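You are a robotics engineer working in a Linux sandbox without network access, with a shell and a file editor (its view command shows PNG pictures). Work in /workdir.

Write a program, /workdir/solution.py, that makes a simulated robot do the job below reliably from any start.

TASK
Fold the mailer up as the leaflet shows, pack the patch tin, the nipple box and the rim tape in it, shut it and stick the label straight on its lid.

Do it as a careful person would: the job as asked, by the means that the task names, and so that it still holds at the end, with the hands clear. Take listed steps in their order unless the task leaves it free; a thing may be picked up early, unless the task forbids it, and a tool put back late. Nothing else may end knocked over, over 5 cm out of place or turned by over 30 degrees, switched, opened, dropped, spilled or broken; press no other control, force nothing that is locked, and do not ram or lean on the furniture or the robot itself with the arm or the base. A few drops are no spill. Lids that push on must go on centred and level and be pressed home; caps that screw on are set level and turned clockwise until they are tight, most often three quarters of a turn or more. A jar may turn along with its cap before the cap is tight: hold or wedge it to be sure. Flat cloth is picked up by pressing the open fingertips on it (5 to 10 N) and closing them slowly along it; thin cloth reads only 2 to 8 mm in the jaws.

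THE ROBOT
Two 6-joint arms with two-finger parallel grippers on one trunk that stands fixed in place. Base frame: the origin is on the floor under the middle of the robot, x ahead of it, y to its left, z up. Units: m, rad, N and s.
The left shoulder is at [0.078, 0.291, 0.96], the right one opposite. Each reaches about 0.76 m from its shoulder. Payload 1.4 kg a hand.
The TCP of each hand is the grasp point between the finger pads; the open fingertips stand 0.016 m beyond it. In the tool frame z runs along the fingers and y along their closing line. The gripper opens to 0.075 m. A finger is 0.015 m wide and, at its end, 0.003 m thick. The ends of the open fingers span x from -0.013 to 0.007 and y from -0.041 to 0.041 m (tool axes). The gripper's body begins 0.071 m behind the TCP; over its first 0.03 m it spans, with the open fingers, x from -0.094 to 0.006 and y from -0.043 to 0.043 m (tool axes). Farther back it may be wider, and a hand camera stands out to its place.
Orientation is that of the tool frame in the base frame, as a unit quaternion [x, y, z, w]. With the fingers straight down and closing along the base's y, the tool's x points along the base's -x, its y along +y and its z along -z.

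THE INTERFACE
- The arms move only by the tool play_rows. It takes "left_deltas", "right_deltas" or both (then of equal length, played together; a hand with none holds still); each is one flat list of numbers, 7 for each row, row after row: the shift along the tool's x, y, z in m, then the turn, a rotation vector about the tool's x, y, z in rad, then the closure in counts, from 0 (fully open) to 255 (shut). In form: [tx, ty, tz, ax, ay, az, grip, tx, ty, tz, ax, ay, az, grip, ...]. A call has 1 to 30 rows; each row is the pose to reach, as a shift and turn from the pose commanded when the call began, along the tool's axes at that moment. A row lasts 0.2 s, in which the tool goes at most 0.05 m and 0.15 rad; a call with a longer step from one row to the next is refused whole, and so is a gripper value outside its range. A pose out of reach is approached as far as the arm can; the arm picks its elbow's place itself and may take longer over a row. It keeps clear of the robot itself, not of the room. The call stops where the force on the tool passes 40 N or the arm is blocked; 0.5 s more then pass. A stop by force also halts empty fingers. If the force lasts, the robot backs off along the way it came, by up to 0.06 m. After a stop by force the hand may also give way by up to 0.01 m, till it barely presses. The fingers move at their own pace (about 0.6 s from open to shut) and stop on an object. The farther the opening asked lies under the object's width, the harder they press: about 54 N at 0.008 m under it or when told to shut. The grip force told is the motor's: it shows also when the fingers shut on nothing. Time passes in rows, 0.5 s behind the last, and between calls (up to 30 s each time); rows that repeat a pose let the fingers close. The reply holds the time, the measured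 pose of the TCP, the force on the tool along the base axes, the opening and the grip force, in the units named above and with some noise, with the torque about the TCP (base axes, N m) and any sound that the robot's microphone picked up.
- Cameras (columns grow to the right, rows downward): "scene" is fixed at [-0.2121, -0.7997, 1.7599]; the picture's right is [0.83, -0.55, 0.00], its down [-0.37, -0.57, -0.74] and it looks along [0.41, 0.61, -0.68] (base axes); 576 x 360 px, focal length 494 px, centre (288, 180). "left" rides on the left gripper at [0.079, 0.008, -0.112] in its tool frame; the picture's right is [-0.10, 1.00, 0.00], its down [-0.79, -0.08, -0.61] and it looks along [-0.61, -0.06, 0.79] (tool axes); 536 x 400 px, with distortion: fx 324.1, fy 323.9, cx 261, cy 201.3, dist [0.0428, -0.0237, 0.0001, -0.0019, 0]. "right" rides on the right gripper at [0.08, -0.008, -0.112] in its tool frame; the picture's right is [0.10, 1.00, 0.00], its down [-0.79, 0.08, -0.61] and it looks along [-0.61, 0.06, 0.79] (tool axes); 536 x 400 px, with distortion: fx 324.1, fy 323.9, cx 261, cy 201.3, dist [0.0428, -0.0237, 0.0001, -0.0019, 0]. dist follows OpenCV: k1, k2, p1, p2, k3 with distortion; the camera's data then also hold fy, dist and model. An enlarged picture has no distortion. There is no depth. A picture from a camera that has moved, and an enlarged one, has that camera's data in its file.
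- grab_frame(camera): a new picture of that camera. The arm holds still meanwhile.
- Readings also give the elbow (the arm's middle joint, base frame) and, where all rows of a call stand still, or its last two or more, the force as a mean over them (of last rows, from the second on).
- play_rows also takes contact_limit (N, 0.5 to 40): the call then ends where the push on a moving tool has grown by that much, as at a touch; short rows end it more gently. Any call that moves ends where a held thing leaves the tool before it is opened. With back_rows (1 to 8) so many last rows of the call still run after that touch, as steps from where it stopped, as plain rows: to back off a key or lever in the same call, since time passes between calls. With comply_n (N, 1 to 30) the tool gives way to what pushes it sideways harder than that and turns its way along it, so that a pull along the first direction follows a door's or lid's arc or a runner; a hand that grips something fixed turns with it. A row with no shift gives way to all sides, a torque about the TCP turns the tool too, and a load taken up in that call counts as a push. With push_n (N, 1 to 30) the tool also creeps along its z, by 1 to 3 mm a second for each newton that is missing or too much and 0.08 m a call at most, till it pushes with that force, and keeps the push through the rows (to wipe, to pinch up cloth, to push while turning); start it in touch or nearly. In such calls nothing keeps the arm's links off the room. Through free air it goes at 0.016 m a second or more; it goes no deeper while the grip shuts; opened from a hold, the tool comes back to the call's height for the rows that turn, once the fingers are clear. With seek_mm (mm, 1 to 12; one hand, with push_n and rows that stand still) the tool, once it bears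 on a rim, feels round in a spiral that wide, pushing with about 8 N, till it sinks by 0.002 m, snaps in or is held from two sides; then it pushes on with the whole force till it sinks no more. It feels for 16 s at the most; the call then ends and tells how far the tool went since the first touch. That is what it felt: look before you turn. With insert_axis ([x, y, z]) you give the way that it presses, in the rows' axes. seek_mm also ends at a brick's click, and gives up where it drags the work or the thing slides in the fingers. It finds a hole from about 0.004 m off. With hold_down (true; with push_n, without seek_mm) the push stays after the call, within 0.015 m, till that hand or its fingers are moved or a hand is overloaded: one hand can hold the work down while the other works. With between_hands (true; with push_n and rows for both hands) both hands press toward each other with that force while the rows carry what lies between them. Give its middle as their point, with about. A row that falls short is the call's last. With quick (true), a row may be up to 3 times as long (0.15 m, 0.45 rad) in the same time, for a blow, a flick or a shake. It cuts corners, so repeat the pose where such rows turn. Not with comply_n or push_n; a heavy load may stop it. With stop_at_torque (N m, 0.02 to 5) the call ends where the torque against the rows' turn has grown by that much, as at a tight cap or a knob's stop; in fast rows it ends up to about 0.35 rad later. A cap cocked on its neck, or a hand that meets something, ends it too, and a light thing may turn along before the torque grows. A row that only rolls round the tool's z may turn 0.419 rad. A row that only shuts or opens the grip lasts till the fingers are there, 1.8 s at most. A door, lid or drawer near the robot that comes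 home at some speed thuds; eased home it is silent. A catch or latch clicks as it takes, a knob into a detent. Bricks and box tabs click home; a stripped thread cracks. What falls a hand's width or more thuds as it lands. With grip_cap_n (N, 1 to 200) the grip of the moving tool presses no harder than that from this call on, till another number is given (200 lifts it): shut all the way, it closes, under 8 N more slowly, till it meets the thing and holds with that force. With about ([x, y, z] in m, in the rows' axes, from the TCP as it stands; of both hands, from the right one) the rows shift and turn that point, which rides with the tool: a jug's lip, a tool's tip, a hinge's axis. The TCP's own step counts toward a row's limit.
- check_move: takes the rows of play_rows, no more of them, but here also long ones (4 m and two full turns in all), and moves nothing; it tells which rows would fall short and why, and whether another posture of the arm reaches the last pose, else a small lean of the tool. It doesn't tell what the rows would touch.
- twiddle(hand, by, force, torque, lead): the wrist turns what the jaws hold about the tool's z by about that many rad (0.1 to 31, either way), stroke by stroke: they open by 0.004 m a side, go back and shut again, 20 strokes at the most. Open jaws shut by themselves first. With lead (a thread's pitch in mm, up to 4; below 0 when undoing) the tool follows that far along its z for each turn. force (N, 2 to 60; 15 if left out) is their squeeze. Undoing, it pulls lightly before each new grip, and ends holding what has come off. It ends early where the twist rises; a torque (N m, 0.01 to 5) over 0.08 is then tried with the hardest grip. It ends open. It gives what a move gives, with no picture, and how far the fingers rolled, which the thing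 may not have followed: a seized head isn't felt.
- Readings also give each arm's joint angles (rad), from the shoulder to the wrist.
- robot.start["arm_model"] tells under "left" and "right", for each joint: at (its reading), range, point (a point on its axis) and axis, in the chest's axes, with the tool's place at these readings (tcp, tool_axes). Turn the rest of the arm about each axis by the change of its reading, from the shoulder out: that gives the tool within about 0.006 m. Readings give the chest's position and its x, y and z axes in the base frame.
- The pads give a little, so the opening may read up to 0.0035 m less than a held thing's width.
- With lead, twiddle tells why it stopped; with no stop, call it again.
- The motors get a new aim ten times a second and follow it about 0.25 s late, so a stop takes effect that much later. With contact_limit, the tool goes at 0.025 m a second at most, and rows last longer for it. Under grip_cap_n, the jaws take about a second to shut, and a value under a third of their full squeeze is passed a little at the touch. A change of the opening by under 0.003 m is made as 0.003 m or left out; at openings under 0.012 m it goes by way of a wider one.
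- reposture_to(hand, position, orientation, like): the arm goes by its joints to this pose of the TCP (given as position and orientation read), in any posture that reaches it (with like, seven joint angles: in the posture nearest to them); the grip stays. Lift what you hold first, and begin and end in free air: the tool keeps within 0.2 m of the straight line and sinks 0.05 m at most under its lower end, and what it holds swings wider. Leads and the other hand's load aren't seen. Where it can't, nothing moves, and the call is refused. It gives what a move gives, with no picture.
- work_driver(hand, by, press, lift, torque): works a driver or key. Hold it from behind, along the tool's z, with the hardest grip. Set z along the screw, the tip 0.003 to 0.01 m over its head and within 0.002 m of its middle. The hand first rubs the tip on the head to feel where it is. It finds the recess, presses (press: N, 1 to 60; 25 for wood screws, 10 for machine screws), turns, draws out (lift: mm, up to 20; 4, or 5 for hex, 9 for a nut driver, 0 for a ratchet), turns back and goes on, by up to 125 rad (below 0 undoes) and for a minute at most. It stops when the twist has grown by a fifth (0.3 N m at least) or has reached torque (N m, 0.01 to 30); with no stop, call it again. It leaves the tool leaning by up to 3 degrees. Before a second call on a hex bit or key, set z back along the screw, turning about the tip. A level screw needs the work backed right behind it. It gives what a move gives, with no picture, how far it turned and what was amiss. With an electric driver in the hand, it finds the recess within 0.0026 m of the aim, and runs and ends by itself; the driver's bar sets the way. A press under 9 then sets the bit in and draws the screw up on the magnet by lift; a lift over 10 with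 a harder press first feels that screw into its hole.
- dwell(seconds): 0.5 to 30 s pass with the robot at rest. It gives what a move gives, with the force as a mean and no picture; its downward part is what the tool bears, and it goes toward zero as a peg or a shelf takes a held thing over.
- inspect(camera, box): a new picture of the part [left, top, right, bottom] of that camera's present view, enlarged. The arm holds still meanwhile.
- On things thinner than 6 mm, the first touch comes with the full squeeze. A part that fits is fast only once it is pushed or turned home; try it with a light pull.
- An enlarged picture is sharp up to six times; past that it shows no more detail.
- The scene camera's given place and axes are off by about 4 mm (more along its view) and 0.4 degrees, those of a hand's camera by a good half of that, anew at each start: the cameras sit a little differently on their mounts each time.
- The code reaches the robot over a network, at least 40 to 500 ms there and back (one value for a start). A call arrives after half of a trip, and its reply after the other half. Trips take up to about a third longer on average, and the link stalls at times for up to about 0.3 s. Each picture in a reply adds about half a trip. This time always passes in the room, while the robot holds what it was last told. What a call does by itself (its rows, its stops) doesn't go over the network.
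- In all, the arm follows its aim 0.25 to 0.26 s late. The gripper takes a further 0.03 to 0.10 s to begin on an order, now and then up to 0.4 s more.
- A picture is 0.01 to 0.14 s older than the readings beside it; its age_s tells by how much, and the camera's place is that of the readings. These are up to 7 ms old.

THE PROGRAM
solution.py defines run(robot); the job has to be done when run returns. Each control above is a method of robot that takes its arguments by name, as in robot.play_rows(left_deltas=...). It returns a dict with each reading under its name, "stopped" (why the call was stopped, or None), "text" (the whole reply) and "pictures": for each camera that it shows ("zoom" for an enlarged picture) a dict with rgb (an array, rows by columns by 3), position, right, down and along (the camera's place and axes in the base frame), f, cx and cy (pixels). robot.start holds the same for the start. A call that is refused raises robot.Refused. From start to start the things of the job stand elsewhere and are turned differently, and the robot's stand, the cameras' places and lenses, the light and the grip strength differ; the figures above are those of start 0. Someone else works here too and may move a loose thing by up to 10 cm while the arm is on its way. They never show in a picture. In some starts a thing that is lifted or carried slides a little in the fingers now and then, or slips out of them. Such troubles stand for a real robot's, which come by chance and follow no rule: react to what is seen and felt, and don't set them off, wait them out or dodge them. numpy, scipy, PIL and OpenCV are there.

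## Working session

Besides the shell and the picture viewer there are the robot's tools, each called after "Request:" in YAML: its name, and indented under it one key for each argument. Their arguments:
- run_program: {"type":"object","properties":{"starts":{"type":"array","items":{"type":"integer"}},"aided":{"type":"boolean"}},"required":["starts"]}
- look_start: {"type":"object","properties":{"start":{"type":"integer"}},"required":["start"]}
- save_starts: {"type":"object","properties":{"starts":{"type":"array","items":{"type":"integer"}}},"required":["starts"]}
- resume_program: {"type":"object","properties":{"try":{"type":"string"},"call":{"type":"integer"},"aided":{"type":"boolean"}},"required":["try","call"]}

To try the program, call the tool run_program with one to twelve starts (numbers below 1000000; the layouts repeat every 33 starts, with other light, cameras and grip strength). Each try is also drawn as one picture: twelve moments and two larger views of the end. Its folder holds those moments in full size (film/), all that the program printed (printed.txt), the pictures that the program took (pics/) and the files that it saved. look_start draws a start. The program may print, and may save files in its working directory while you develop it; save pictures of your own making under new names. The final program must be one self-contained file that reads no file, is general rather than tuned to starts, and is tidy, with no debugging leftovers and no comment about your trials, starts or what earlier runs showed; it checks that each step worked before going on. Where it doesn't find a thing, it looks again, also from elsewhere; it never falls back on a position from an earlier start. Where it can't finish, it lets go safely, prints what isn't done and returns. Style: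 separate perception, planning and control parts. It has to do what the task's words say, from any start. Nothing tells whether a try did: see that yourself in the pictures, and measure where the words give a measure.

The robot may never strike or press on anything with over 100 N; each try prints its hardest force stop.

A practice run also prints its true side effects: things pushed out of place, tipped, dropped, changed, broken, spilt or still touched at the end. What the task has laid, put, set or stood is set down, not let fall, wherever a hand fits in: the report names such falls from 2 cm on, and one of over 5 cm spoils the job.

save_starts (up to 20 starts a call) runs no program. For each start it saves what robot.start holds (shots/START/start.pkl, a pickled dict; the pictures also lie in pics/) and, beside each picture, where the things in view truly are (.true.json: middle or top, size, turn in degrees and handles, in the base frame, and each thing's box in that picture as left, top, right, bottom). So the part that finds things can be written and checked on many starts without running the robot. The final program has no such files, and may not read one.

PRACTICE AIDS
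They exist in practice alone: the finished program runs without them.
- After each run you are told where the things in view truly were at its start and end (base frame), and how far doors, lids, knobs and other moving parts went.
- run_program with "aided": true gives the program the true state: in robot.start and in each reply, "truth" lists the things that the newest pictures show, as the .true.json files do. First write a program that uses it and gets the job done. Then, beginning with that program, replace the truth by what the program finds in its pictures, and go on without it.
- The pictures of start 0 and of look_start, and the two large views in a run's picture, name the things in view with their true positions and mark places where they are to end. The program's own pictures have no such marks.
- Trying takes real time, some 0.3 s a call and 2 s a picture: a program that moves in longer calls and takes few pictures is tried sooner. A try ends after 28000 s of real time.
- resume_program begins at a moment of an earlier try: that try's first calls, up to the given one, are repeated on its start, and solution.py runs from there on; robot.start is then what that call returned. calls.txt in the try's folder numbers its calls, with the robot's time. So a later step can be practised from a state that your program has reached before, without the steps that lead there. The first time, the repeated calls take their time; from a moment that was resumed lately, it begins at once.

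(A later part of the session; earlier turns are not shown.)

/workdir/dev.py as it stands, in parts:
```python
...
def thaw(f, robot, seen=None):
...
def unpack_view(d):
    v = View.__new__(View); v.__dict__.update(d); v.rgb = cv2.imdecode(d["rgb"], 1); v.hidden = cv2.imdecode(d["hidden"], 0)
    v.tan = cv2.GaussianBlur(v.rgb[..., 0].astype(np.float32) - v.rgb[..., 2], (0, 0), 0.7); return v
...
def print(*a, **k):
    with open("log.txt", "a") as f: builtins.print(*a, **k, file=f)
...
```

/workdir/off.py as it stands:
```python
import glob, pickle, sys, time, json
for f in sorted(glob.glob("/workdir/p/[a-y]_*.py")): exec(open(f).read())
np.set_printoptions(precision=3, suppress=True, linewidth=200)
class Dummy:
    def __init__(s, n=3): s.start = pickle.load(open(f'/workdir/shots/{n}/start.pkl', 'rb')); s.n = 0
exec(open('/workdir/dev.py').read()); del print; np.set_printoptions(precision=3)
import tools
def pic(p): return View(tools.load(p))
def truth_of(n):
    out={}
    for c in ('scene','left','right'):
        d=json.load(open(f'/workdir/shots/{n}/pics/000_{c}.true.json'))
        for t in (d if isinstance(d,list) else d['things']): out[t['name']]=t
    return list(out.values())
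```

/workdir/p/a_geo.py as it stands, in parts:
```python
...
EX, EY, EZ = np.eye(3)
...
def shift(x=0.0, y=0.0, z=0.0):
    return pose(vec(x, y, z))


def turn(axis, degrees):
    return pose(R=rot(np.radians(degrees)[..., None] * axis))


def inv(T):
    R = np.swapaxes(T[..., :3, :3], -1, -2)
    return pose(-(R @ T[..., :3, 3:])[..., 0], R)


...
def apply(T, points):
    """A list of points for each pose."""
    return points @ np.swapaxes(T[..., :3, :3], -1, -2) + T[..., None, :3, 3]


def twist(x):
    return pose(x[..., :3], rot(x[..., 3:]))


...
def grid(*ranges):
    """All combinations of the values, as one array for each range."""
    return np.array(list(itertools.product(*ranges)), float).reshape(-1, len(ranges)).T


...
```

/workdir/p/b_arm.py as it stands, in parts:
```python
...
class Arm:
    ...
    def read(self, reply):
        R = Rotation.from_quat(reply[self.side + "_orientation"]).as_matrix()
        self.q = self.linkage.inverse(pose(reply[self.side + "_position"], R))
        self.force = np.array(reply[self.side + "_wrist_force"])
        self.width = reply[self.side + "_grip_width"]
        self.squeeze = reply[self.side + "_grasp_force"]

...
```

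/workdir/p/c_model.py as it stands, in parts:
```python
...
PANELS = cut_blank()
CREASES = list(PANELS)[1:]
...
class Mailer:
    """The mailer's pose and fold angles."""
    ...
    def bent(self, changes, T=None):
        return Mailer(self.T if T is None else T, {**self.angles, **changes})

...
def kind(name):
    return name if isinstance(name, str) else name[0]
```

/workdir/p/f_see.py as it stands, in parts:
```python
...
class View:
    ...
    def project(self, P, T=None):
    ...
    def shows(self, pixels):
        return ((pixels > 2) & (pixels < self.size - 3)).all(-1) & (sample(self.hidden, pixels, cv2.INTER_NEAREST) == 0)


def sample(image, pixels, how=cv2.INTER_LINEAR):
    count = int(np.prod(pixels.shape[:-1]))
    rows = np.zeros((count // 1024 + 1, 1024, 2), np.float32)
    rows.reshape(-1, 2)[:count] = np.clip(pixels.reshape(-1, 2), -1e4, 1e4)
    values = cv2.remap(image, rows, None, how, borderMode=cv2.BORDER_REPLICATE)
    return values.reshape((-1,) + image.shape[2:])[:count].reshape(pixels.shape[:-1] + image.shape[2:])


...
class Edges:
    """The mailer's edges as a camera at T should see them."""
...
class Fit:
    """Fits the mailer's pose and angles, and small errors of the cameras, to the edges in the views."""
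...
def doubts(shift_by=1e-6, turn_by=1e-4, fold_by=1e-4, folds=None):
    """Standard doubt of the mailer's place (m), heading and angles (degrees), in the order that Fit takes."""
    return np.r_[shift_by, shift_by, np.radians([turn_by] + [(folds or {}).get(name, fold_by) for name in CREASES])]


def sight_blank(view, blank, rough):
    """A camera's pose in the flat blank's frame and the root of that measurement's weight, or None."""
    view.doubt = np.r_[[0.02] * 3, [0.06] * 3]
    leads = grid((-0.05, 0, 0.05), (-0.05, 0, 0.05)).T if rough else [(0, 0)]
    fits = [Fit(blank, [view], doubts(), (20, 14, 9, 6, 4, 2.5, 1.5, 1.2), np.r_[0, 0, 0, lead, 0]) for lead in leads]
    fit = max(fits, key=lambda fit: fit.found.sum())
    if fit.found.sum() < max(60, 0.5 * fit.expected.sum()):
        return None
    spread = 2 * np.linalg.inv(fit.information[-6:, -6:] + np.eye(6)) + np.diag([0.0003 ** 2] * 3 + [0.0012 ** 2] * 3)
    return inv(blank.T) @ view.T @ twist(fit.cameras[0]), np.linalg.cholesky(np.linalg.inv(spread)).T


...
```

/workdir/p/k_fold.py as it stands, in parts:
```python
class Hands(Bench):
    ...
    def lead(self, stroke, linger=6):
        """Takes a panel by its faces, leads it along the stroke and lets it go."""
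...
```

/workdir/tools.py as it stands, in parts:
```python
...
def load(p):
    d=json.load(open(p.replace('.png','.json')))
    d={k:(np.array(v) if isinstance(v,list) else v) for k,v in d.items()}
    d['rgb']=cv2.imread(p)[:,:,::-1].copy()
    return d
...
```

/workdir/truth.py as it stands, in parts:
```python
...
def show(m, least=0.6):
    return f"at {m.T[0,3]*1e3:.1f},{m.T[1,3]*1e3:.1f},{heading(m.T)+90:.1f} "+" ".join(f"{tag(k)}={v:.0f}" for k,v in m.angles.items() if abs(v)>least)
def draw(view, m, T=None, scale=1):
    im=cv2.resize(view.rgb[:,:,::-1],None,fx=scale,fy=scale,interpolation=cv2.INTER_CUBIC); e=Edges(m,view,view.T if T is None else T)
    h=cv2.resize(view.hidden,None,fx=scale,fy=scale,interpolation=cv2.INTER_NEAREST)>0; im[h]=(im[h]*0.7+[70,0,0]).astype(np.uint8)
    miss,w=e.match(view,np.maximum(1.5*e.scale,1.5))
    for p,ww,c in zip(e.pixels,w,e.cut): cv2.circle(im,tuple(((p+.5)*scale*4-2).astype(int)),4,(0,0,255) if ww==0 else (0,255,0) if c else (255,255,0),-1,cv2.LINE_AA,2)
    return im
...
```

```bash
cd /workdir && cat > lg.sh <<'E'
#!/bin/bash
# lg.sh run start [filter]
for s in $2; do echo "== $1 start $s"; grep -v '^  File\|^    \|^Traceback\|^$' runs/$1_start$s/log.txt | grep -E "${3:-.}" | cut -c1-${4:-170}; done
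E
chmod +x lg.sh; ./lg.sh 036 "0 4 6 15 23 28"
```

```text
== 036 start 0
layout 0 misfit 1.17
[39] t=61 look: at 379.6,170.1,23.7  | stale front back lid flap wR beL wL
SAVED cal after call 40 t=61
pinch left front [0.044, 0.01, 0.59] room 16 
  [47] pinched l tip [-44.  -95.1  -1.9] aim-at [ 1.7 -2.4 -4. ] F [ 0.8 -2.8 15. ] w 68.5 sq 6
  [48] rolled l tip [-43.7 -81.6  23.9] aim-at [  6.7  15.6 -17.9] F [ 1.  -5.2 10.8] w 68.2 sq 6
[56] t=87 look: at 380.4,170.5,23.6  | stale front back lid flap wR beL wL
pinch left front [0.047, 0.067, 0.776] room 16 
  [61] pinched l tip [-47.5 -93.2  -1.7] aim-at [ 2.7 -4.4 -4.1] F [ 3.1 -2.3 14.1] w 66.2 sq 4
  [62] rolled l tip [-46.6 -81.3  22.4] aim-at [  7.1  15.4 -16.3] F [ 1.6 -1.   6.4] w 64.6 sq 5
  [64] stopped: stopped in row 2 (left hand): the held thing left the tool; the commanded pose is now the measured one
[70] t=109 look: at 378.5,172.3,24.0  | stale front back lid flap wR beL wL
pinch left front [0.037, 0.139, 0.784] room 16 
  [76] pinched l tip [-37.9 -94.9  -2.3] aim-at [ 2.3 -2.6 -3.7] F [ 2.5 -3.3 26.3] w 72.3 sq 5
  [77] rolled l tip [-35.7 -80.1  21.9] aim-at [  5.5  14.  -15.8] F [ 1.3  3.3 13.8] w 58.6 sq 9
[85] t=135 look: at 379.9,174.8,24.2  | stale front back lid flap wR beL wL
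<run_path>.Trouble: the front wall does not come off the table
== 036 start 4
layout 4 misfit 1.04
[39] t=71 look: at 334.0,95.3,-31.9  | stale front back lid flap beR wR wL
SAVED cal after call 40 t=71
pinch right front [-0.035, 0.013, -0.237] room 16 
  [47] pinched r tip [ 36.9 -93.1  -4.1] aim-at [  1.7  -0.1 -10.6] F [ 1.2 -2.6 14.2] w 69.5 sq 5
  [48] rolled r tip [ 36.9 -77.   26.3] aim-at [  1.   13.4 -24. ] F [ 3.1 -1.9 14.3] w 67.5 sq 12
[56] t=101 look: at 334.9,95.0,-31.9 front=27 | stale back lid flap beR wR wL
sweep right front [0.055, 24, -11, 11, 0.0, 15, 0.0] room 17 
hold left base [-0.09, 0.12, 82, -7, 0.21] room 16 
  [59] stopped: stopped in row 7 (right hand): the arm was blocked (forearm on the other arm); the commanded pose is now the measured one
  [59] TEXT right hand out of reach, approached as far as the arm can: row 6 (row 6: the arm would meet the other arm; short by 0.011 m and 0.017 rad)
  [59] TEXT the right forearm leant on something, up to 12 N
  [60] TEXT left hand out of reach, approached as far as the arm can: row 3 (row 3: the arm would meet the other arm; short by 0.013 m and 0.0 rad)
  [60] TEXT the left upper arm leant on something, up to 8 N
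<run_path>.Trouble: the right hand was stopped on its way: stopped in row 7 (right hand): the arm was blocked (forearm on the other arm); the commanded pose is now the me
== 036 start 6
layout 6 misfit 1.01
[39] t=67 look: at 436.3,-1.6,32.9  | stale back lid flap wR beL wL
SAVED cal after call 40 t=67
pinch left front [0.061, 4, 0.376] room 16 
  [44] pinched l tip [-65.8 -95.3  -3.3] aim-at [-7.8 -3.  -8.1] F [ 3.2 -3.5 18.6] w 68.4 sq 11
  [45] rolled l tip [-65.5 -77.2  26.7] aim-at [ -0.7  11.  -19.9] F [-2.  -3.5 11.6] w 68.4 sq 10
[53] t=92 look: at 436.3,-1.5,32.9 front=27 | stale back lid flap wR beL wL
sweep right front [-0.043, 25, -35, -59, 0.0, -0.298, 0.0] room 21 
hold left base [0.032, 0.118, 108, -20, -0.642] room 17 
  [58] swept r tip [ 42.9 -21.5  30.6] aim-at [ 4.4  9.4 -3.2] F [  2.9 -12.7  19.2] w 0.0 sq 34
  [59] swept: true front=141 feR=-6 at 436.3,-1.4,32.9 
[68] t=123 look: at 436.3,-1.4,32.9 front=84 feR=-4 feL=-4 | stale back lid flap wR beL wL
SAVED front after call 69 t=123
shove left base [-0.0, 0.001, 29, 0.123, 0.194] room 24 at 330.0,30.0,4.0 front=84 feR=-4 feL=-4
  [72] drag l tip [-87.5 -71.8  -2.3] aim-at [-36.3 -10.2  -6. ] F [ 8.5  5.  19.2] w 70.8 sq 0
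[78] t=144 look: at 358.9,26.7,26.7 front=84 feR=-4 feL=-4 | stale back lid flap wR beL wL
shove right base [-0.0, 0.003, 155, 0.053, -0.486] room 28 at 330.0,30.0,4.0 front=84 feR=-4 feL=-4
  [81] drag r tip [-13.7 -23.5  -0.7] aim-at [ -3.7 -22.6  -8. ] F [ 6.8  4.6 18.4] w 69.6 sq 0
[86] t=160 look: at 341.7,28.0,23.0 front=83 feR=-4 feL=-4 | stale back lid flap wR beL wL
shove right base [-0.0, 0.003, 155, 0.053, -0.486] room 28 at 330.0,30.0,4.0 front=83 feR=-4 feL=-4
  [89] drag r tip [-7.  -8.7 -0.2] aim-at [ -4.1 -17.5  -7.3] F [ 4.9  4.1 17.5] w 69.6 sq 0
[94] t=177 look: at 333.9,29.2,20.6 front=83 feR=-4 feL=-4 | stale back lid flap wR beL wL
shove left base [-0.0, 0.003, 155, 0.053, -0.486] room 28 at 330.0,30.0,4.0 front=83 feR=-4 feL=-4
  [97] drag l tip [-13.7   1.3  -2.7] aim-at [-25.1  -0.8  -4.7] F [ 6.3  2.6 19.2] w 71.8 sq 1
[102] t=192 look: at 333.4,29.9,20.4 front=83 feR=-4 feL=-4 | stale back lid flap wR beL wL
"solution.py", line 1651, in run
<run_path>.Trouble: the hands find no room for the work
== 036 start 15
layout 15 misfit 1.15
[39] t=65 look: at 409.3,-49.3,-25.0  | stale back lid flap beR wR oR wL
SAVED cal after call 40 t=65
pinch right front [-0.059, -9, -0.357] room 16 
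  [44] pinched r tip [ 65.  -98.1  -1.8] aim-at [ 7.7 -3.  -5.9] F [-0.6 -3.7 18.4] w 60.8 sq 7
  [45] rolled r tip [ 61.3 -66.1   9.9] aim-at [ 1.   1.2 -1.2] F [ 2.8 -3.5  2.7] w 14.8 sq 0
[53] t=93 look: at 410.1,-49.9,-25.1  | stale back lid flap beR wR oR wL
pinch right front [-0.057, -9, -0.854] room 16 
  [58] pinched r tip [ 62.1 -95.6  -2.1] aim-at [ 8.5 -5.5 -5.7] F [-0.1 -0.4 15.2] w 67.1 sq 5
  [59] rolled r tip [ 61.1 -77.6  30.1] aim-at [ -1.   12.7 -21.4] F [ 0.8 -0.4 14.5] w 61.6 sq 12
[67] t=121 look: at 410.0,-50.0,-25.1 front=27 | stale back lid flap beR wR oR wL
sweep left front [0.035, -25, -35, -159, 0.0, -0.304, 0.0] room 21 
hold right base [-0.037, 0.093, 120, -2, -0.862] room 19 
  [72] swept l tip [-36.4 -24.8  25.7] aim-at [-3.1  9.6  0.5] F [ -2.8 -14.4  16.4] w 0.0 sq 43
  [73] swept: true front=143 feR=-17 feL=-17 at 410.1,-49.9,-25.2 
[82] t=154 look: at 410.2,-49.9,-25.1 front=85 feR=-10 feL=-10 | stale lid flap beR wR oR iR wL
SAVED front after call 83 t=154
shove right base [-0.0, 0.003, 155, 0.053, -0.486] room 27 at 330.0,10.0,-4.0 front=85 feR=-10 feL=-10
  [86] drag r tip [ -17.3 -103.9   -1.4] aim-at [  9.  -14.   -4.5] F [ 2.1  5.  13.5] w 69.0 sq 0
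[92] t=175 look: at 342.2,3.3,-18.6 front=84 feR=-10 feL=-10 | stale back lid flap beR wR beL wL
shove left base [-0.0, 0.003, 155, 0.053, -0.486] room 28 at 330.0,10.0,-4.0 front=84 feR=-10 feL=-10
  [95] drag l tip [ -6.9 -19.2  -2.6] aim-at [-10.1 -27.1  -4.9] F [ 2.8  5.3 20.4] w 69.8 sq 0
[100] t=191 look: at 334.8,8.2,-15.8 front=84 feR=-10 feL=-10 | stale back lid flap beR wR oR wL
shove left base [-0.0, 0.003, 155, 0.053, -0.486] room 28 at 330.0,10.0,-4.0 front=84 feR=-10 feL=-10
  [103] drag l tip [ -5.6 -14.3  -2.2] aim-at [ -9.3 -22.7  -5.2] F [ 1.1  3.3 16.3] w 69.8 sq 0
[108] t=207 look: at 329.8,11.2,-13.9 front=84 feR=-10 feL=-10 | stale back lid flap beR wR oR wL
shove left base [-0.0, 0.003, 155, 0.053, -0.486] room 28 at 330.0,10.0,-4.0 front=84 feR=-10 feL=-10
  [111] drag l tip [-5.3 -6.  -2.2] aim-at [-22.7  -9.6  -5.8] F [ 6.9  1.3 18.2] w 70.2 sq 1
[116] t=223 look: at 328.6,11.4,-11.8 front=84 feR=-10 feL=-10 | stale back lid flap beR wR oR wL
"solution.py", line 1651, in run
<run_path>.Trouble: the hands find no room for the work
== 036 start 23
layout 23 misfit 1.23
[39] t=66 look: at 488.6,-52.4,-46.4  | stale front back lid flap wR beL wL
SAVED cal after call 40 t=66
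pinch right front [-0.062, -5, -0.48] room 16 
  [44] pinched r tip [ 67.2 -94.2  -3.8] aim-at [ 5.1 -1.9 -8.2] F [ 0.2 -3.2 16.3] w 69.6 sq 11
  [45] rolled r tip [ 66.9 -76.8  26.2] aim-at [ -0.3  12.1 -21.2] F [ 1.6 -2.5 11.4] w 69.0 sq 8
  [47] stopped: stopped in row 2 (right hand): the held thing left the tool; the commanded pose is now the measured one
[53] t=94 look: at 488.8,-52.2,-46.5 front=27 | stale back lid flap wR beL wL oL
sweep left front [-0.043, 25, -35, -59, 0.0, -0.298, 0.0] room 21 
hold right base [0.04, 0.104, 139, 10, -0.485] room 17 
  [59] swept l tip [ 43.7 -23.   28.3] aim-at [ 3.3 10.3 -2.6] F [  1.2 -11.7  12.8] w 0.0 sq 38
  [60] swept: true front=139 feR=-4 at 489.1,-52.2,-46.6 
  [65] TEXT right hand out of reach, approached as far as the arm can: row 18 (row 18: the arm would meet the other arm; short by 0.014 m and 0.017 rad)
^^^^
<run_path>.Trouble: the right hand was stopped on its way: out of reach
== 036 start 28
layout 28 misfit 1.17
[39] t=64 look: at 340.5,143.2,-6.6  | stale back lid flap wR beL wL
SAVED cal after call 40 t=64
pinch left front [0.026, -0.013, -0.644] room 18 
  [46] pinched l tip [-28.3 -99.2  -1.3] aim-at [-6.7 -6.5 -4.3] F [-2.9 -2.6 23.8] w 67.4 sq 10
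  [47] rolled l tip [-27.  -83.7  26.7] aim-at [ -3.2  16.1 -18.8] F [-0.8 -0.8 12.1] w 67.2 sq 10
[55] t=96 look: at 341.2,143.0,-6.7  | stale front back lid flap wR beL wL
pinch left front [0.026, -0.013, -0.644] room 18 
  [60] pinched l tip [-27.1 -97.9   0. ] aim-at [-7.9 -7.8 -5.7] F [-3.6 -1.5 23.3] w 67.5 sq 6
  [61] rolled l tip [-26.9 -82.7  26.5] aim-at [ -3.2  15.2 -18.6] F [-0.6 -1.9 10. ] w 67.4 sq 6
[70] t=127 look: at 340.8,142.9,-6.6 front=26 | stale back lid flap wR beL wL
sweep right front [0.044, 19, -5, -0.403, 0.0, 0.903, 0.0] room 17 
hold left base [-0.033, 0.12, 53, -7, 0.589] room 16 
  [73] TEXT right hand out of reach, approached as far as the arm can: row 6 (row 6: the arm would meet the other arm; short by 0.024 m and 0.052 rad)
mailer["front"] > 70,
<run_path>.Trouble: the right hand was stopped on its way: out of reach
```

```bash
cd /workdir && cat > t_look.py <<'E'
exec(open('/workdir/off.py').read())
def load_look(p):
    vs,g,t,seen=pickle.load(open(p,'rb')); return [unpack_view(v) for v in vs],Mailer(g['T'],g['angles']),Mailer(t['T'],t['angles']),seen
def sheet(rows,path='v/a.png',w=520):
    h=int(w*0.72); cv2.imwrite(path,np.vstack([np.hstack([cv2.resize(im,(w,h),interpolation=cv2.INTER_AREA) for im in r]) for r in rows]))
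E
cat > t_d.py <<'E'
exec(open('/workdir/t_look.py').read())
rows=[]
for p in ('runs/036_start6/s04_look.look','runs/036_start15/s09_look.look','runs/036_start0/s04_look.look'):
    vs,g,t,seen=load_look(p); t0=time.time(); f=Fit(t,vs,doubts(0.005,2,3,{'front':40})); print(show(t),'|',show(f.mailer),time.time()-t0,f.cameras*1e3); print(f.found,f.expected)
    rows.append([draw(v,f.mailer,v.T@twist(c)) for v,c in zip(vs,f.cameras)])
sheet(rows)
E
python3 t_d.py
```

```text
at 433.4,-3.0,33.6 front=84 feR=-4 feL=-4 | at 433.5,-3.2,33.6 front=83 back=-1 lid=1 flap=-1 feR=-3 beR=1 oR=-1 tR=1 feL=-3 wL=-1 0.11992526054382324 [[-0.038  0.024 -0.062 -0.025 -0.046  0.01 ]
 [-0.728 -0.3    1.579  1.542  2.567 -0.104]
 [ 0.881 -0.813  0.915 -1.587 -1.825  1.805]]
[107  81  10  13 149  26  85  92  39   3  75  32  87 104  41   3  81] [123 145  18  16 149  45  86  94  48   3  75  53  90 105  60   3  81]
at 331.1,10.3,-12.2 front=84 feR=-10 feL=-10 | at 330.7,10.3,-12.0 front=85 back=-1 lid=1 flap=-1 feR=-8 feL=-8 beL=1 0.11531376838684082 [[-0.209 -0.001 -0.01   0.085 -0.389 -0.024]
 [-0.629 -1.258  2.818  0.577 -0.137 -8.461]
 [-0.466 -0.021  2.193 -0.238 -0.099 -2.23 ]]
[ 90  76  11  11 140  33  88 100  32   2  53  18  89  95  33   2  27] [103 133  18  14 140  61  90 101  59   3  75  22  90  96  43   2  27]
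at 391.8,171.9,23.4  | at 390.5,171.0,23.6 front=18 lid=1 flap=-1 beR=1 feL=3 oL=1 tL=-1 iL=-1 0.11092686653137207 [[ 0.078  0.059  0.038 -0.131  0.169 -0.   ]
 [-0.745  0.564  1.818  2.585  2.448  0.859]
 [ 0.483  0.601  2.738 -5.313  1.754  1.738]]
[101  19   8   9 116   6  59  57  38   3  61   2  89  93  51   3  97] [110 113  15  13 128  53  60  60  53   3  61  59  90  93  75   4  98]
```

View /workdir/v/a.png

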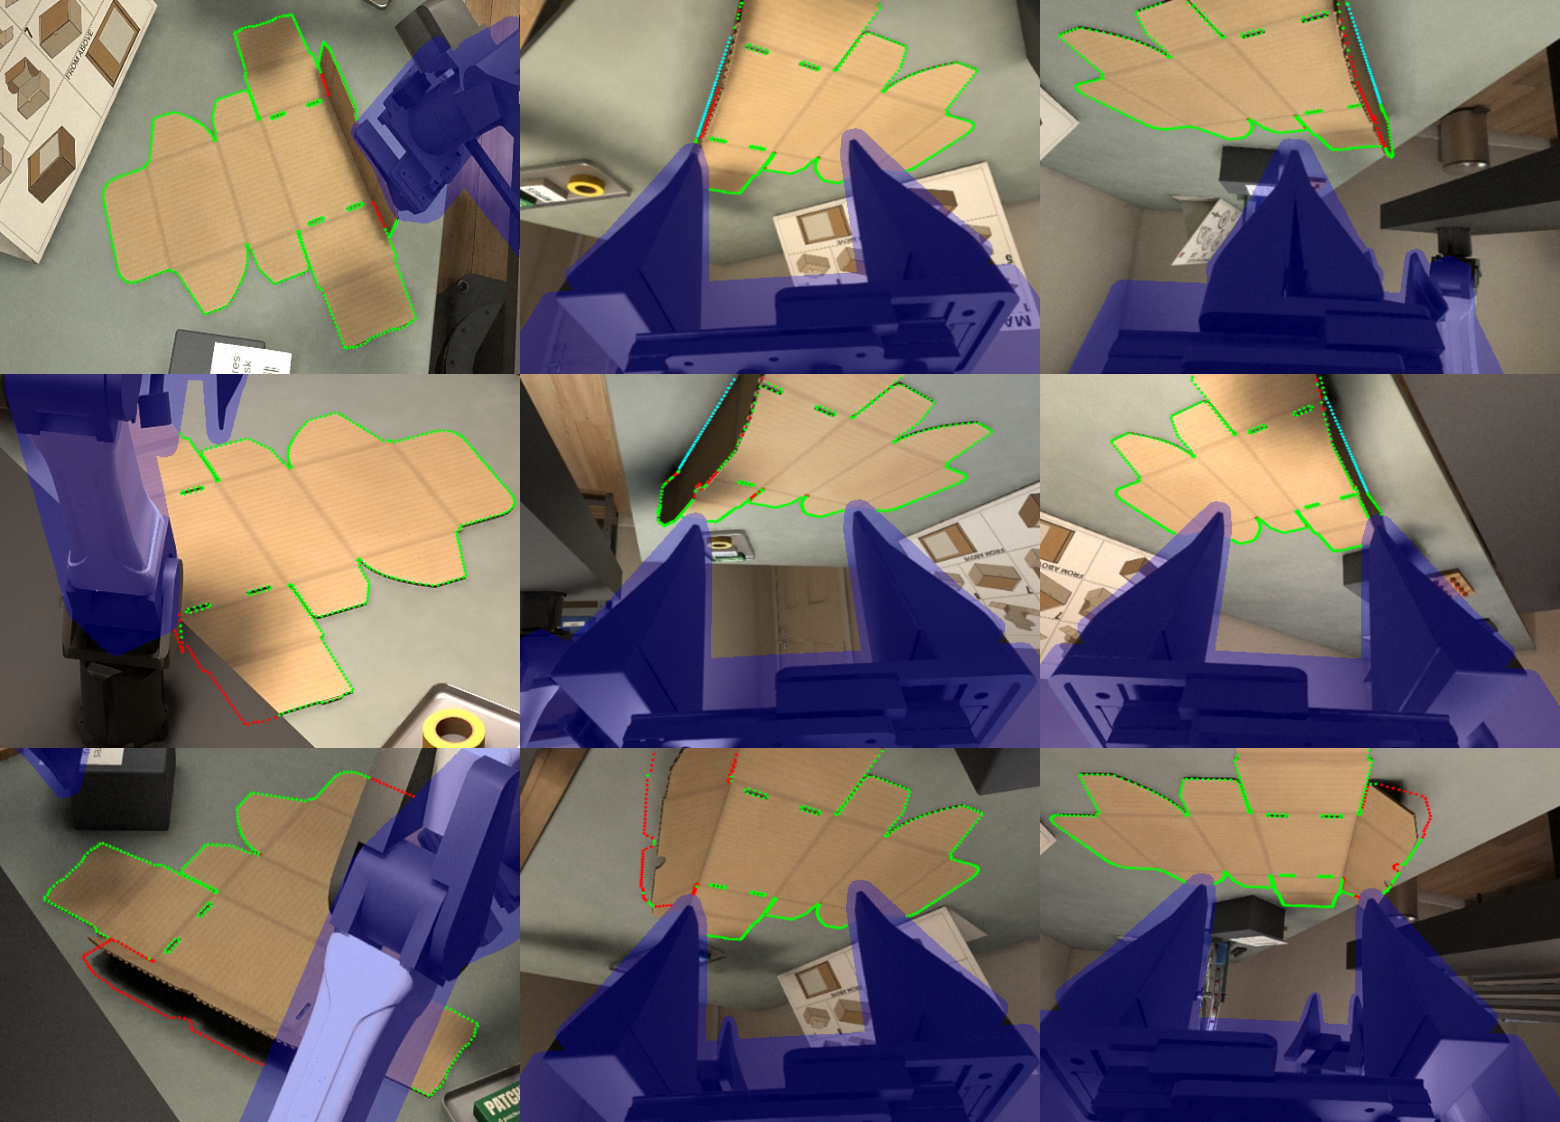

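```bash
cd /workdir && python3 - <<'E'
s=open('p/f_see.py').read()
a=s.index('def sight_blank(')
s=s[:a]+'''def likeliest_place(guess, views, span, swing):
    """The mailer at the place within this span (m) and swing (degrees) where blurred views bear its edges out best."""
    steps = np.arange(-span, span + 0.001, 0.008)
    x, y, angle = grid(steps, steps, np.arange(-swing, swing + 1, 3.0))
    places, total = shift(x, y) @ guess.T @ turn(EZ, angle), 0
    for view in views:
        edges = Edges(guess, view, view.T)
        some = np.flatnonzero(edges.cut)[::4]
        if len(some):
            soft = cv2.GaussianBlur(view.tan, (0, 0), 3 * np.median(edges.scale))
            pixels, step = view.project(apply(places @ inv(guess.T), edges.P[some])), 4 * (edges.normal * edges.scale[:, None])[some]
            within, beyond = sample(soft, pixels - step), sample(soft, pixels + step)
            total = total + (np.clip((within - beyond) / (np.maximum(within, beyond).clip(0) + 25), 0, 0.3) * view.shows(pixels)).sum(1)
    return guess.bent({}, places[np.argmax(total)])


class Track:
    """The mailer as the views show it. `worked` are the creases whose angles were guessed only roughly."""

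    def __init__(self, guess, views, worked=(), span=0.024, swing=9):
        self.views = views
        self.fit = max((self.fitted(start) for start in (guess, likeliest_place(guess, views, span, swing))), key=self.worth)
        for name in CREASES:
            if kind(name) != "top" and (name in worked or self.share([name]) < 0.45):
                self.scan(name, 0.5 if name in worked else 2.5)
        self.mailer = self.fit.mailer.bent({name: max(0.0, self.fit.mailer[name]) for name in CREASES if PANELS[name].parent == "base"})

    def fitted(self, mailer):
        return Fit(mailer, self.views, doubts(0.005, 2, 3), (7, 5, 3, 2, 1.5, 1.2))

    def score(self, mailer, slack):
        return sum(Edges(mailer, view, view.T @ twist(error)).score(view, slack) for view, error in zip(self.views, self.fit.cameras))

    def worth(self, fit):
        return sum(Edges(fit.mailer, view, view.T @ twist(error)).score(view, 0.0015) for view, error in zip(self.views, fit.cameras))

    def share(self, names):
        """How much of these panels' edges was found where it should be."""
        index = [list(PANELS).index(name) for name in names]
        return (self.fit.found[index].sum() + 5) / (self.fit.expected[index].sum() + 5)

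    def scan(self, name, lead):
        """Tries a crease at all angles, and takes another one if that is better by the lead."""
        mailer, creases = self.fit.mailer, [name] + [("top", name[1])] * (kind(name) == "inner")
        angles = np.arange(-24 * (PANELS[name].parent != "base"), 200 if len(creases) > 1 else 130, 4.0) / len(creases)
        shapes = [mailer.bent(dict.fromkeys(creases, angle)) for angle in angles]
        scores = np.array([self.score(shape, 0.003) for shape in shapes]) - 0.02 * np.abs(angles - mailer[name])
        for index in np.argsort(-scores)[:2]:
            if abs(angles[index] - self.fit.mailer[name]) > 3:
                other = self.fitted(shapes[index])
                if self.worth(other) > self.worth(self.fit) + lead + 0.02 * (abs(angles[index] - mailer[name]) - abs(self.fit.mailer[name] - mailer[name])):
                    self.fit = other


'''+s[a:]
open('p/f_see.py','w').write(s)
E
cat > t_d.py <<'E'
exec(open('/workdir/t_look.py').read())
for p in sorted(glob.glob('runs/036_*/*.look'))[::2]:
    vs,g,t,seen=load_look(p); t0=time.time(); f=Track(g,vs,['front']); print(p[5:-10],show(t,2),'|',show(f.mailer,2),'%.1fs %.2f'%(time.time()-t0,f.share(PANELS)))
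last=None
for p in sorted(glob.glob('runs/03[45]_*/*.view')):
    v,t,g,seen=thaw(pickle.load(open(p,'rb')),None); t0=time.time()
    f=Track(g,[v],[c for c in CREASES if abs(t[c]-g[c])>8]); print(p[5:-5],show(t,2),'\n         ',show(f.mailer,2),'%.1fs %.2f'%(time.time()-t0,f.share(PANELS)))
E
python3 t_d.py
```

```text
036_start0/s01 at 391.4,167.2,22.9  | at 392.0,167.0,23.0  0.8s 0.93
036_start0/s03 at 390.3,169.5,23.2  | at 389.2,168.6,23.3 front=35 0.7s 0.89
036_start15/s01 at 411.3,-51.0,-25.4  | at 410.9,-50.9,-25.3  0.8s 0.93
036_start15/s03 at 412.1,-51.7,-25.5 front=27 | at 411.2,-51.5,-25.4 front=27 0.7s 0.91
036_start15/s06 at 344.7,2.1,-19.0 front=84 feR=-10 feL=-10 | at 344.4,2.5,-18.7 front=85 feR=-7 feL=-8 0.9s 0.84
036_start15/s08 at 332.3,10.0,-14.2 front=84 feR=-10 feL=-10 | at 332.0,10.2,-14.0 front=85 feR=-8 feL=-9 0.6s 0.83
036_start23/s01 at 496.2,-56.2,-46.7  | at 496.5,-55.6,-46.8  0.8s 0.90
036_start28/s01 at 345.2,142.0,-6.5  | at 345.4,141.7,-6.6  0.8s 0.93
036_start28/s03 at 345.4,141.8,-6.5 front=26 | at 345.2,141.9,-6.5 front=26 0.7s 0.90
036_start4/s02 at 346.4,93.6,-32.3 front=27 | at 346.1,93.4,-32.2 front=26 0.6s 0.91
036_start6/s02 at 433.4,-3.0,33.6 front=27 | at 433.3,-3.2,33.6 front=26 0.7s 0.92
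036_start6/s05 at 355.7,24.3,27.4 front=84 feR=-4 feL=-4 | at 355.9,24.0,27.3 front=81 feL=-3 3.7s 0.83
036_start6/s07 at 330.7,26.5,21.3 front=83 feR=-4 feL=-4 | at 330.7,26.1,21.3 front=82 feR=-3 feL=-4 0.9s 0.81
034_start3/s01_rolled at 370.7,19.0,0.6 front=45 
          at 365.7,20.9,0.5 front=45 oL=4 0.3s 0.96
034_start3/s02_pinched at 370.8,19.1,0.5 front=21 
          at 366.1,20.4,0.4 front=21 oL=3 0.2s 0.99
034_start3/s03_held at 370.9,19.2,0.5 front=21 
          at 366.4,20.4,0.5 front=21 0.1s 1.00
034_start3/s04_under at 370.8,19.2,0.5 front=21 
          at 366.1,20.5,0.5 front=22 oL=2 0.1s 0.98
034_start3/s05_swept at 370.8,19.2,0.5 front=140 feR=-6 feL=-6 
          at 366.1,20.4,0.5 front=113 feR=-3 oL=3 0.5s 0.85
034_start3/s06_front at 370.9,19.3,0.4 front=84 
          at 366.1,20.4,0.4 front=85 oL=3 0.3s 0.82
034_start3/s07_front at 370.8,19.1,0.4 front=84 
          at 366.1,20.3,0.4 front=86 feL=-3 oL=2 0.1s 0.84
034_start3/s08_rolled at 370.9,20.4,0.6 front=84 beL=45 
          at 366.7,21.9,0.6 front=85 back=2 0.5s 0.85
034_start3/s09_pinched at 371.1,20.2,0.4 front=84 beL=21 
          at 366.5,21.3,0.2 front=86 feL=-2 beL=17 0.2s 0.86
034_start3/s10_rolled at 370.8,20.8,0.3 front=84 beL=45 
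          at 366.7,22.5,0.4 front=85 back=2 beL=42 0.3s 0.88
034_start3/s11_pinched at 371.1,19.9,0.3 front=84 beL=22 
          at 366.5,21.6,0.1 front=86 feL=-2 beL=19 0.1s 0.84
034_start3/s12_rolled at 371.2,20.7,0.3 front=84 beL=45 
          at 366.8,22.2,0.3 front=85 beL=42 0.5s 0.89
034_start3/s13_pinched at 371.3,19.9,0.1 front=84 beL=21 
          at 366.6,21.5,0.0 front=86 feL=-2 beL=19 0.1s 0.83
034_start3/s14_ear at 371.3,19.9,0.1 front=84 beL=21 
          at 366.5,21.4,0.0 front=86 feL=-2 beL=18 0.1s 0.83
034_start3/s15_shut at 372.7,15.8,0.5 front=84 beL=40 
          at 368.4,17.4,0.4 front=86 beL=22 0.3s 0.85
034_start3/s16_led at 377.2,11.6,3.7 front=83 back=68 beL=56 
          at 367.5,21.2,0.8 front=84 back=112 beL=21 0.7s 0.50
034_start3/s17_back at 373.3,6.9,3.9 front=83 back=32 beL=31 
          at 368.6,8.7,3.8 front=85 back=49 beR=-2 beL=25 0.5s 0.89
034_start3/s18_shut at 372.7,5.3,3.9 front=83 back=30 beL=50 
          at 367.8,7.0,3.9 front=85 back=31 beL=31 0.3s 0.83
034_start3/s19_led at 373.1,4.3,3.9 front=83 back=89 beL=45 
          at 370.1,1.3,4.1 front=83 back=90 lid=-3 wR=3 beL=31 0.4s 0.82
034_start3/s20_back at 373.2,3.7,4.0 front=83 back=44 beL=31 
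          at 369.1,5.6,3.9 front=85 back=34 beR=3 beL=31 0.2s 0.91
034_start3/s21_shut at 371.1,-2.0,5.1 front=83 back=41 beL=49 
          at 366.6,0.0,5.1 front=85 back=42 beL=31 0.3s 0.97
034_start3/s22_led at 380.7,-2.9,8.7 front=83 back=90 beL=40 
          at 376.9,-5.6,8.8 front=83 back=90 wR=3 beL=28 0.4s 0.72
034_start3/s23_back at 375.6,-1.9,5.2 front=83 back=45 beL=31 
          at 371.2,0.3,5.1 front=85 back=44 beL=31 0.1s 0.90
034_start3/s24_shut at 376.8,-5.1,6.1 front=83 back=44 beL=50 
          at 372.0,-3.2,6.0 front=85 back=44 beL=32 0.3s 0.88
034_start3/s25_led at 381.5,-5.7,8.1 front=83 back=90 beL=42 
          at 378.1,-8.8,8.3 front=83 back=90 wR=2 beL=31 0.5s 0.74
034_start3/s26_back at 378.3,-5.1,6.2 front=83 back=45 beL=31 
          at 373.3,-3.0,6.2 front=85 back=45 beL=31 0.1s 0.88
034_start3/s27_back at 378.2,-5.1,6.2 front=83 back=45 beL=31 
          at 373.3,-3.1,6.3 front=84 back=45 feR=2 beL=29 0.1s 0.91
035_start3/s01_look at 341.3,24.0,3.3 front=82 back=41 beL=31 
          at 336.9,26.0,3.2 front=83 back=41 beL=29 0.1s 0.79
035_start3/s02_led at 334.7,18.0,2.5 front=82 back=139 beL=-17 
          at 314.0,20.6,8.8 front=82 back=95 lid=2 beL=31 wL=-8 0.4s 0.68
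035_start3/s03_look at 340.7,22.9,3.6 front=82 back=79 
          at 336.0,24.6,3.6 front=83 back=79 0.1s 0.92
035_start3/s04_walls at 340.7,22.9,3.6 front=82 back=79 
          at 336.1,24.4,3.8 front=82 back=78 0.1s 0.94
035_start3/s05_swept at 340.8,22.9,3.6 front=82 back=64 beR=158 
          at 336.0,24.5,3.7 front=82 back=62 wL=3 0.4s 0.76
035_start3/s06_look at 340.9,22.9,3.7 front=82 back=64 beR=94 
          at 336.6,24.8,3.6 front=84 back=64 beR=89 0.3s 0.89
035_start3/s07_swept at 344.1,20.1,1.4 front=82 back=59 beR=93 beL=152 
          at 340.3,23.0,1.7 front=84 back=59 beR=94 beL=40 wL=3 0.3s 0.85
035_start3/s08_look at 344.0,20.0,1.4 front=82 back=59 beR=93 beL=90 
          at 340.7,21.2,2.1 front=82 back=60 beR=94 beL=91 0.2s 0.63
035_start3/s09_swept at 350.1,19.6,3.5 front=112 back=59 beR=93 beL=90 
          at 339.9,23.5,1.4 front=82 back=58 beR=93 beL=90 0.2s 1.00
035_start3/s10_look at 353.9,18.6,5.4 front=112 back=59 beR=93 beL=90 
          at 351.1,21.6,5.4 front=86 back=59 feR=99 beR=93 beL=90 0.4s 0.89
035_start3/s11_swept at 355.4,13.1,5.9 front=112 back=59 beR=93 beL=89 
          at 348.9,11.3,4.7 front=112 back=54 beR=93 beL=90 0.5s 0.50
035_start3/s12_look at 371.0,13.0,-0.2 front=112 back=59 beR=93 beL=89 
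          at 370.0,23.8,1.9 front=111 back=59 feR=-3 beR=93 feL=89 beL=90 0.2s 0.62
035_start3/s13_ears at 373.5,13.0,-0.1 front=79 back=59 beR=93 beL=89 
          at 369.1,14.8,-0.2 front=80 back=62 feR=4 beR=90 beL=93 0.3s 0.89
```

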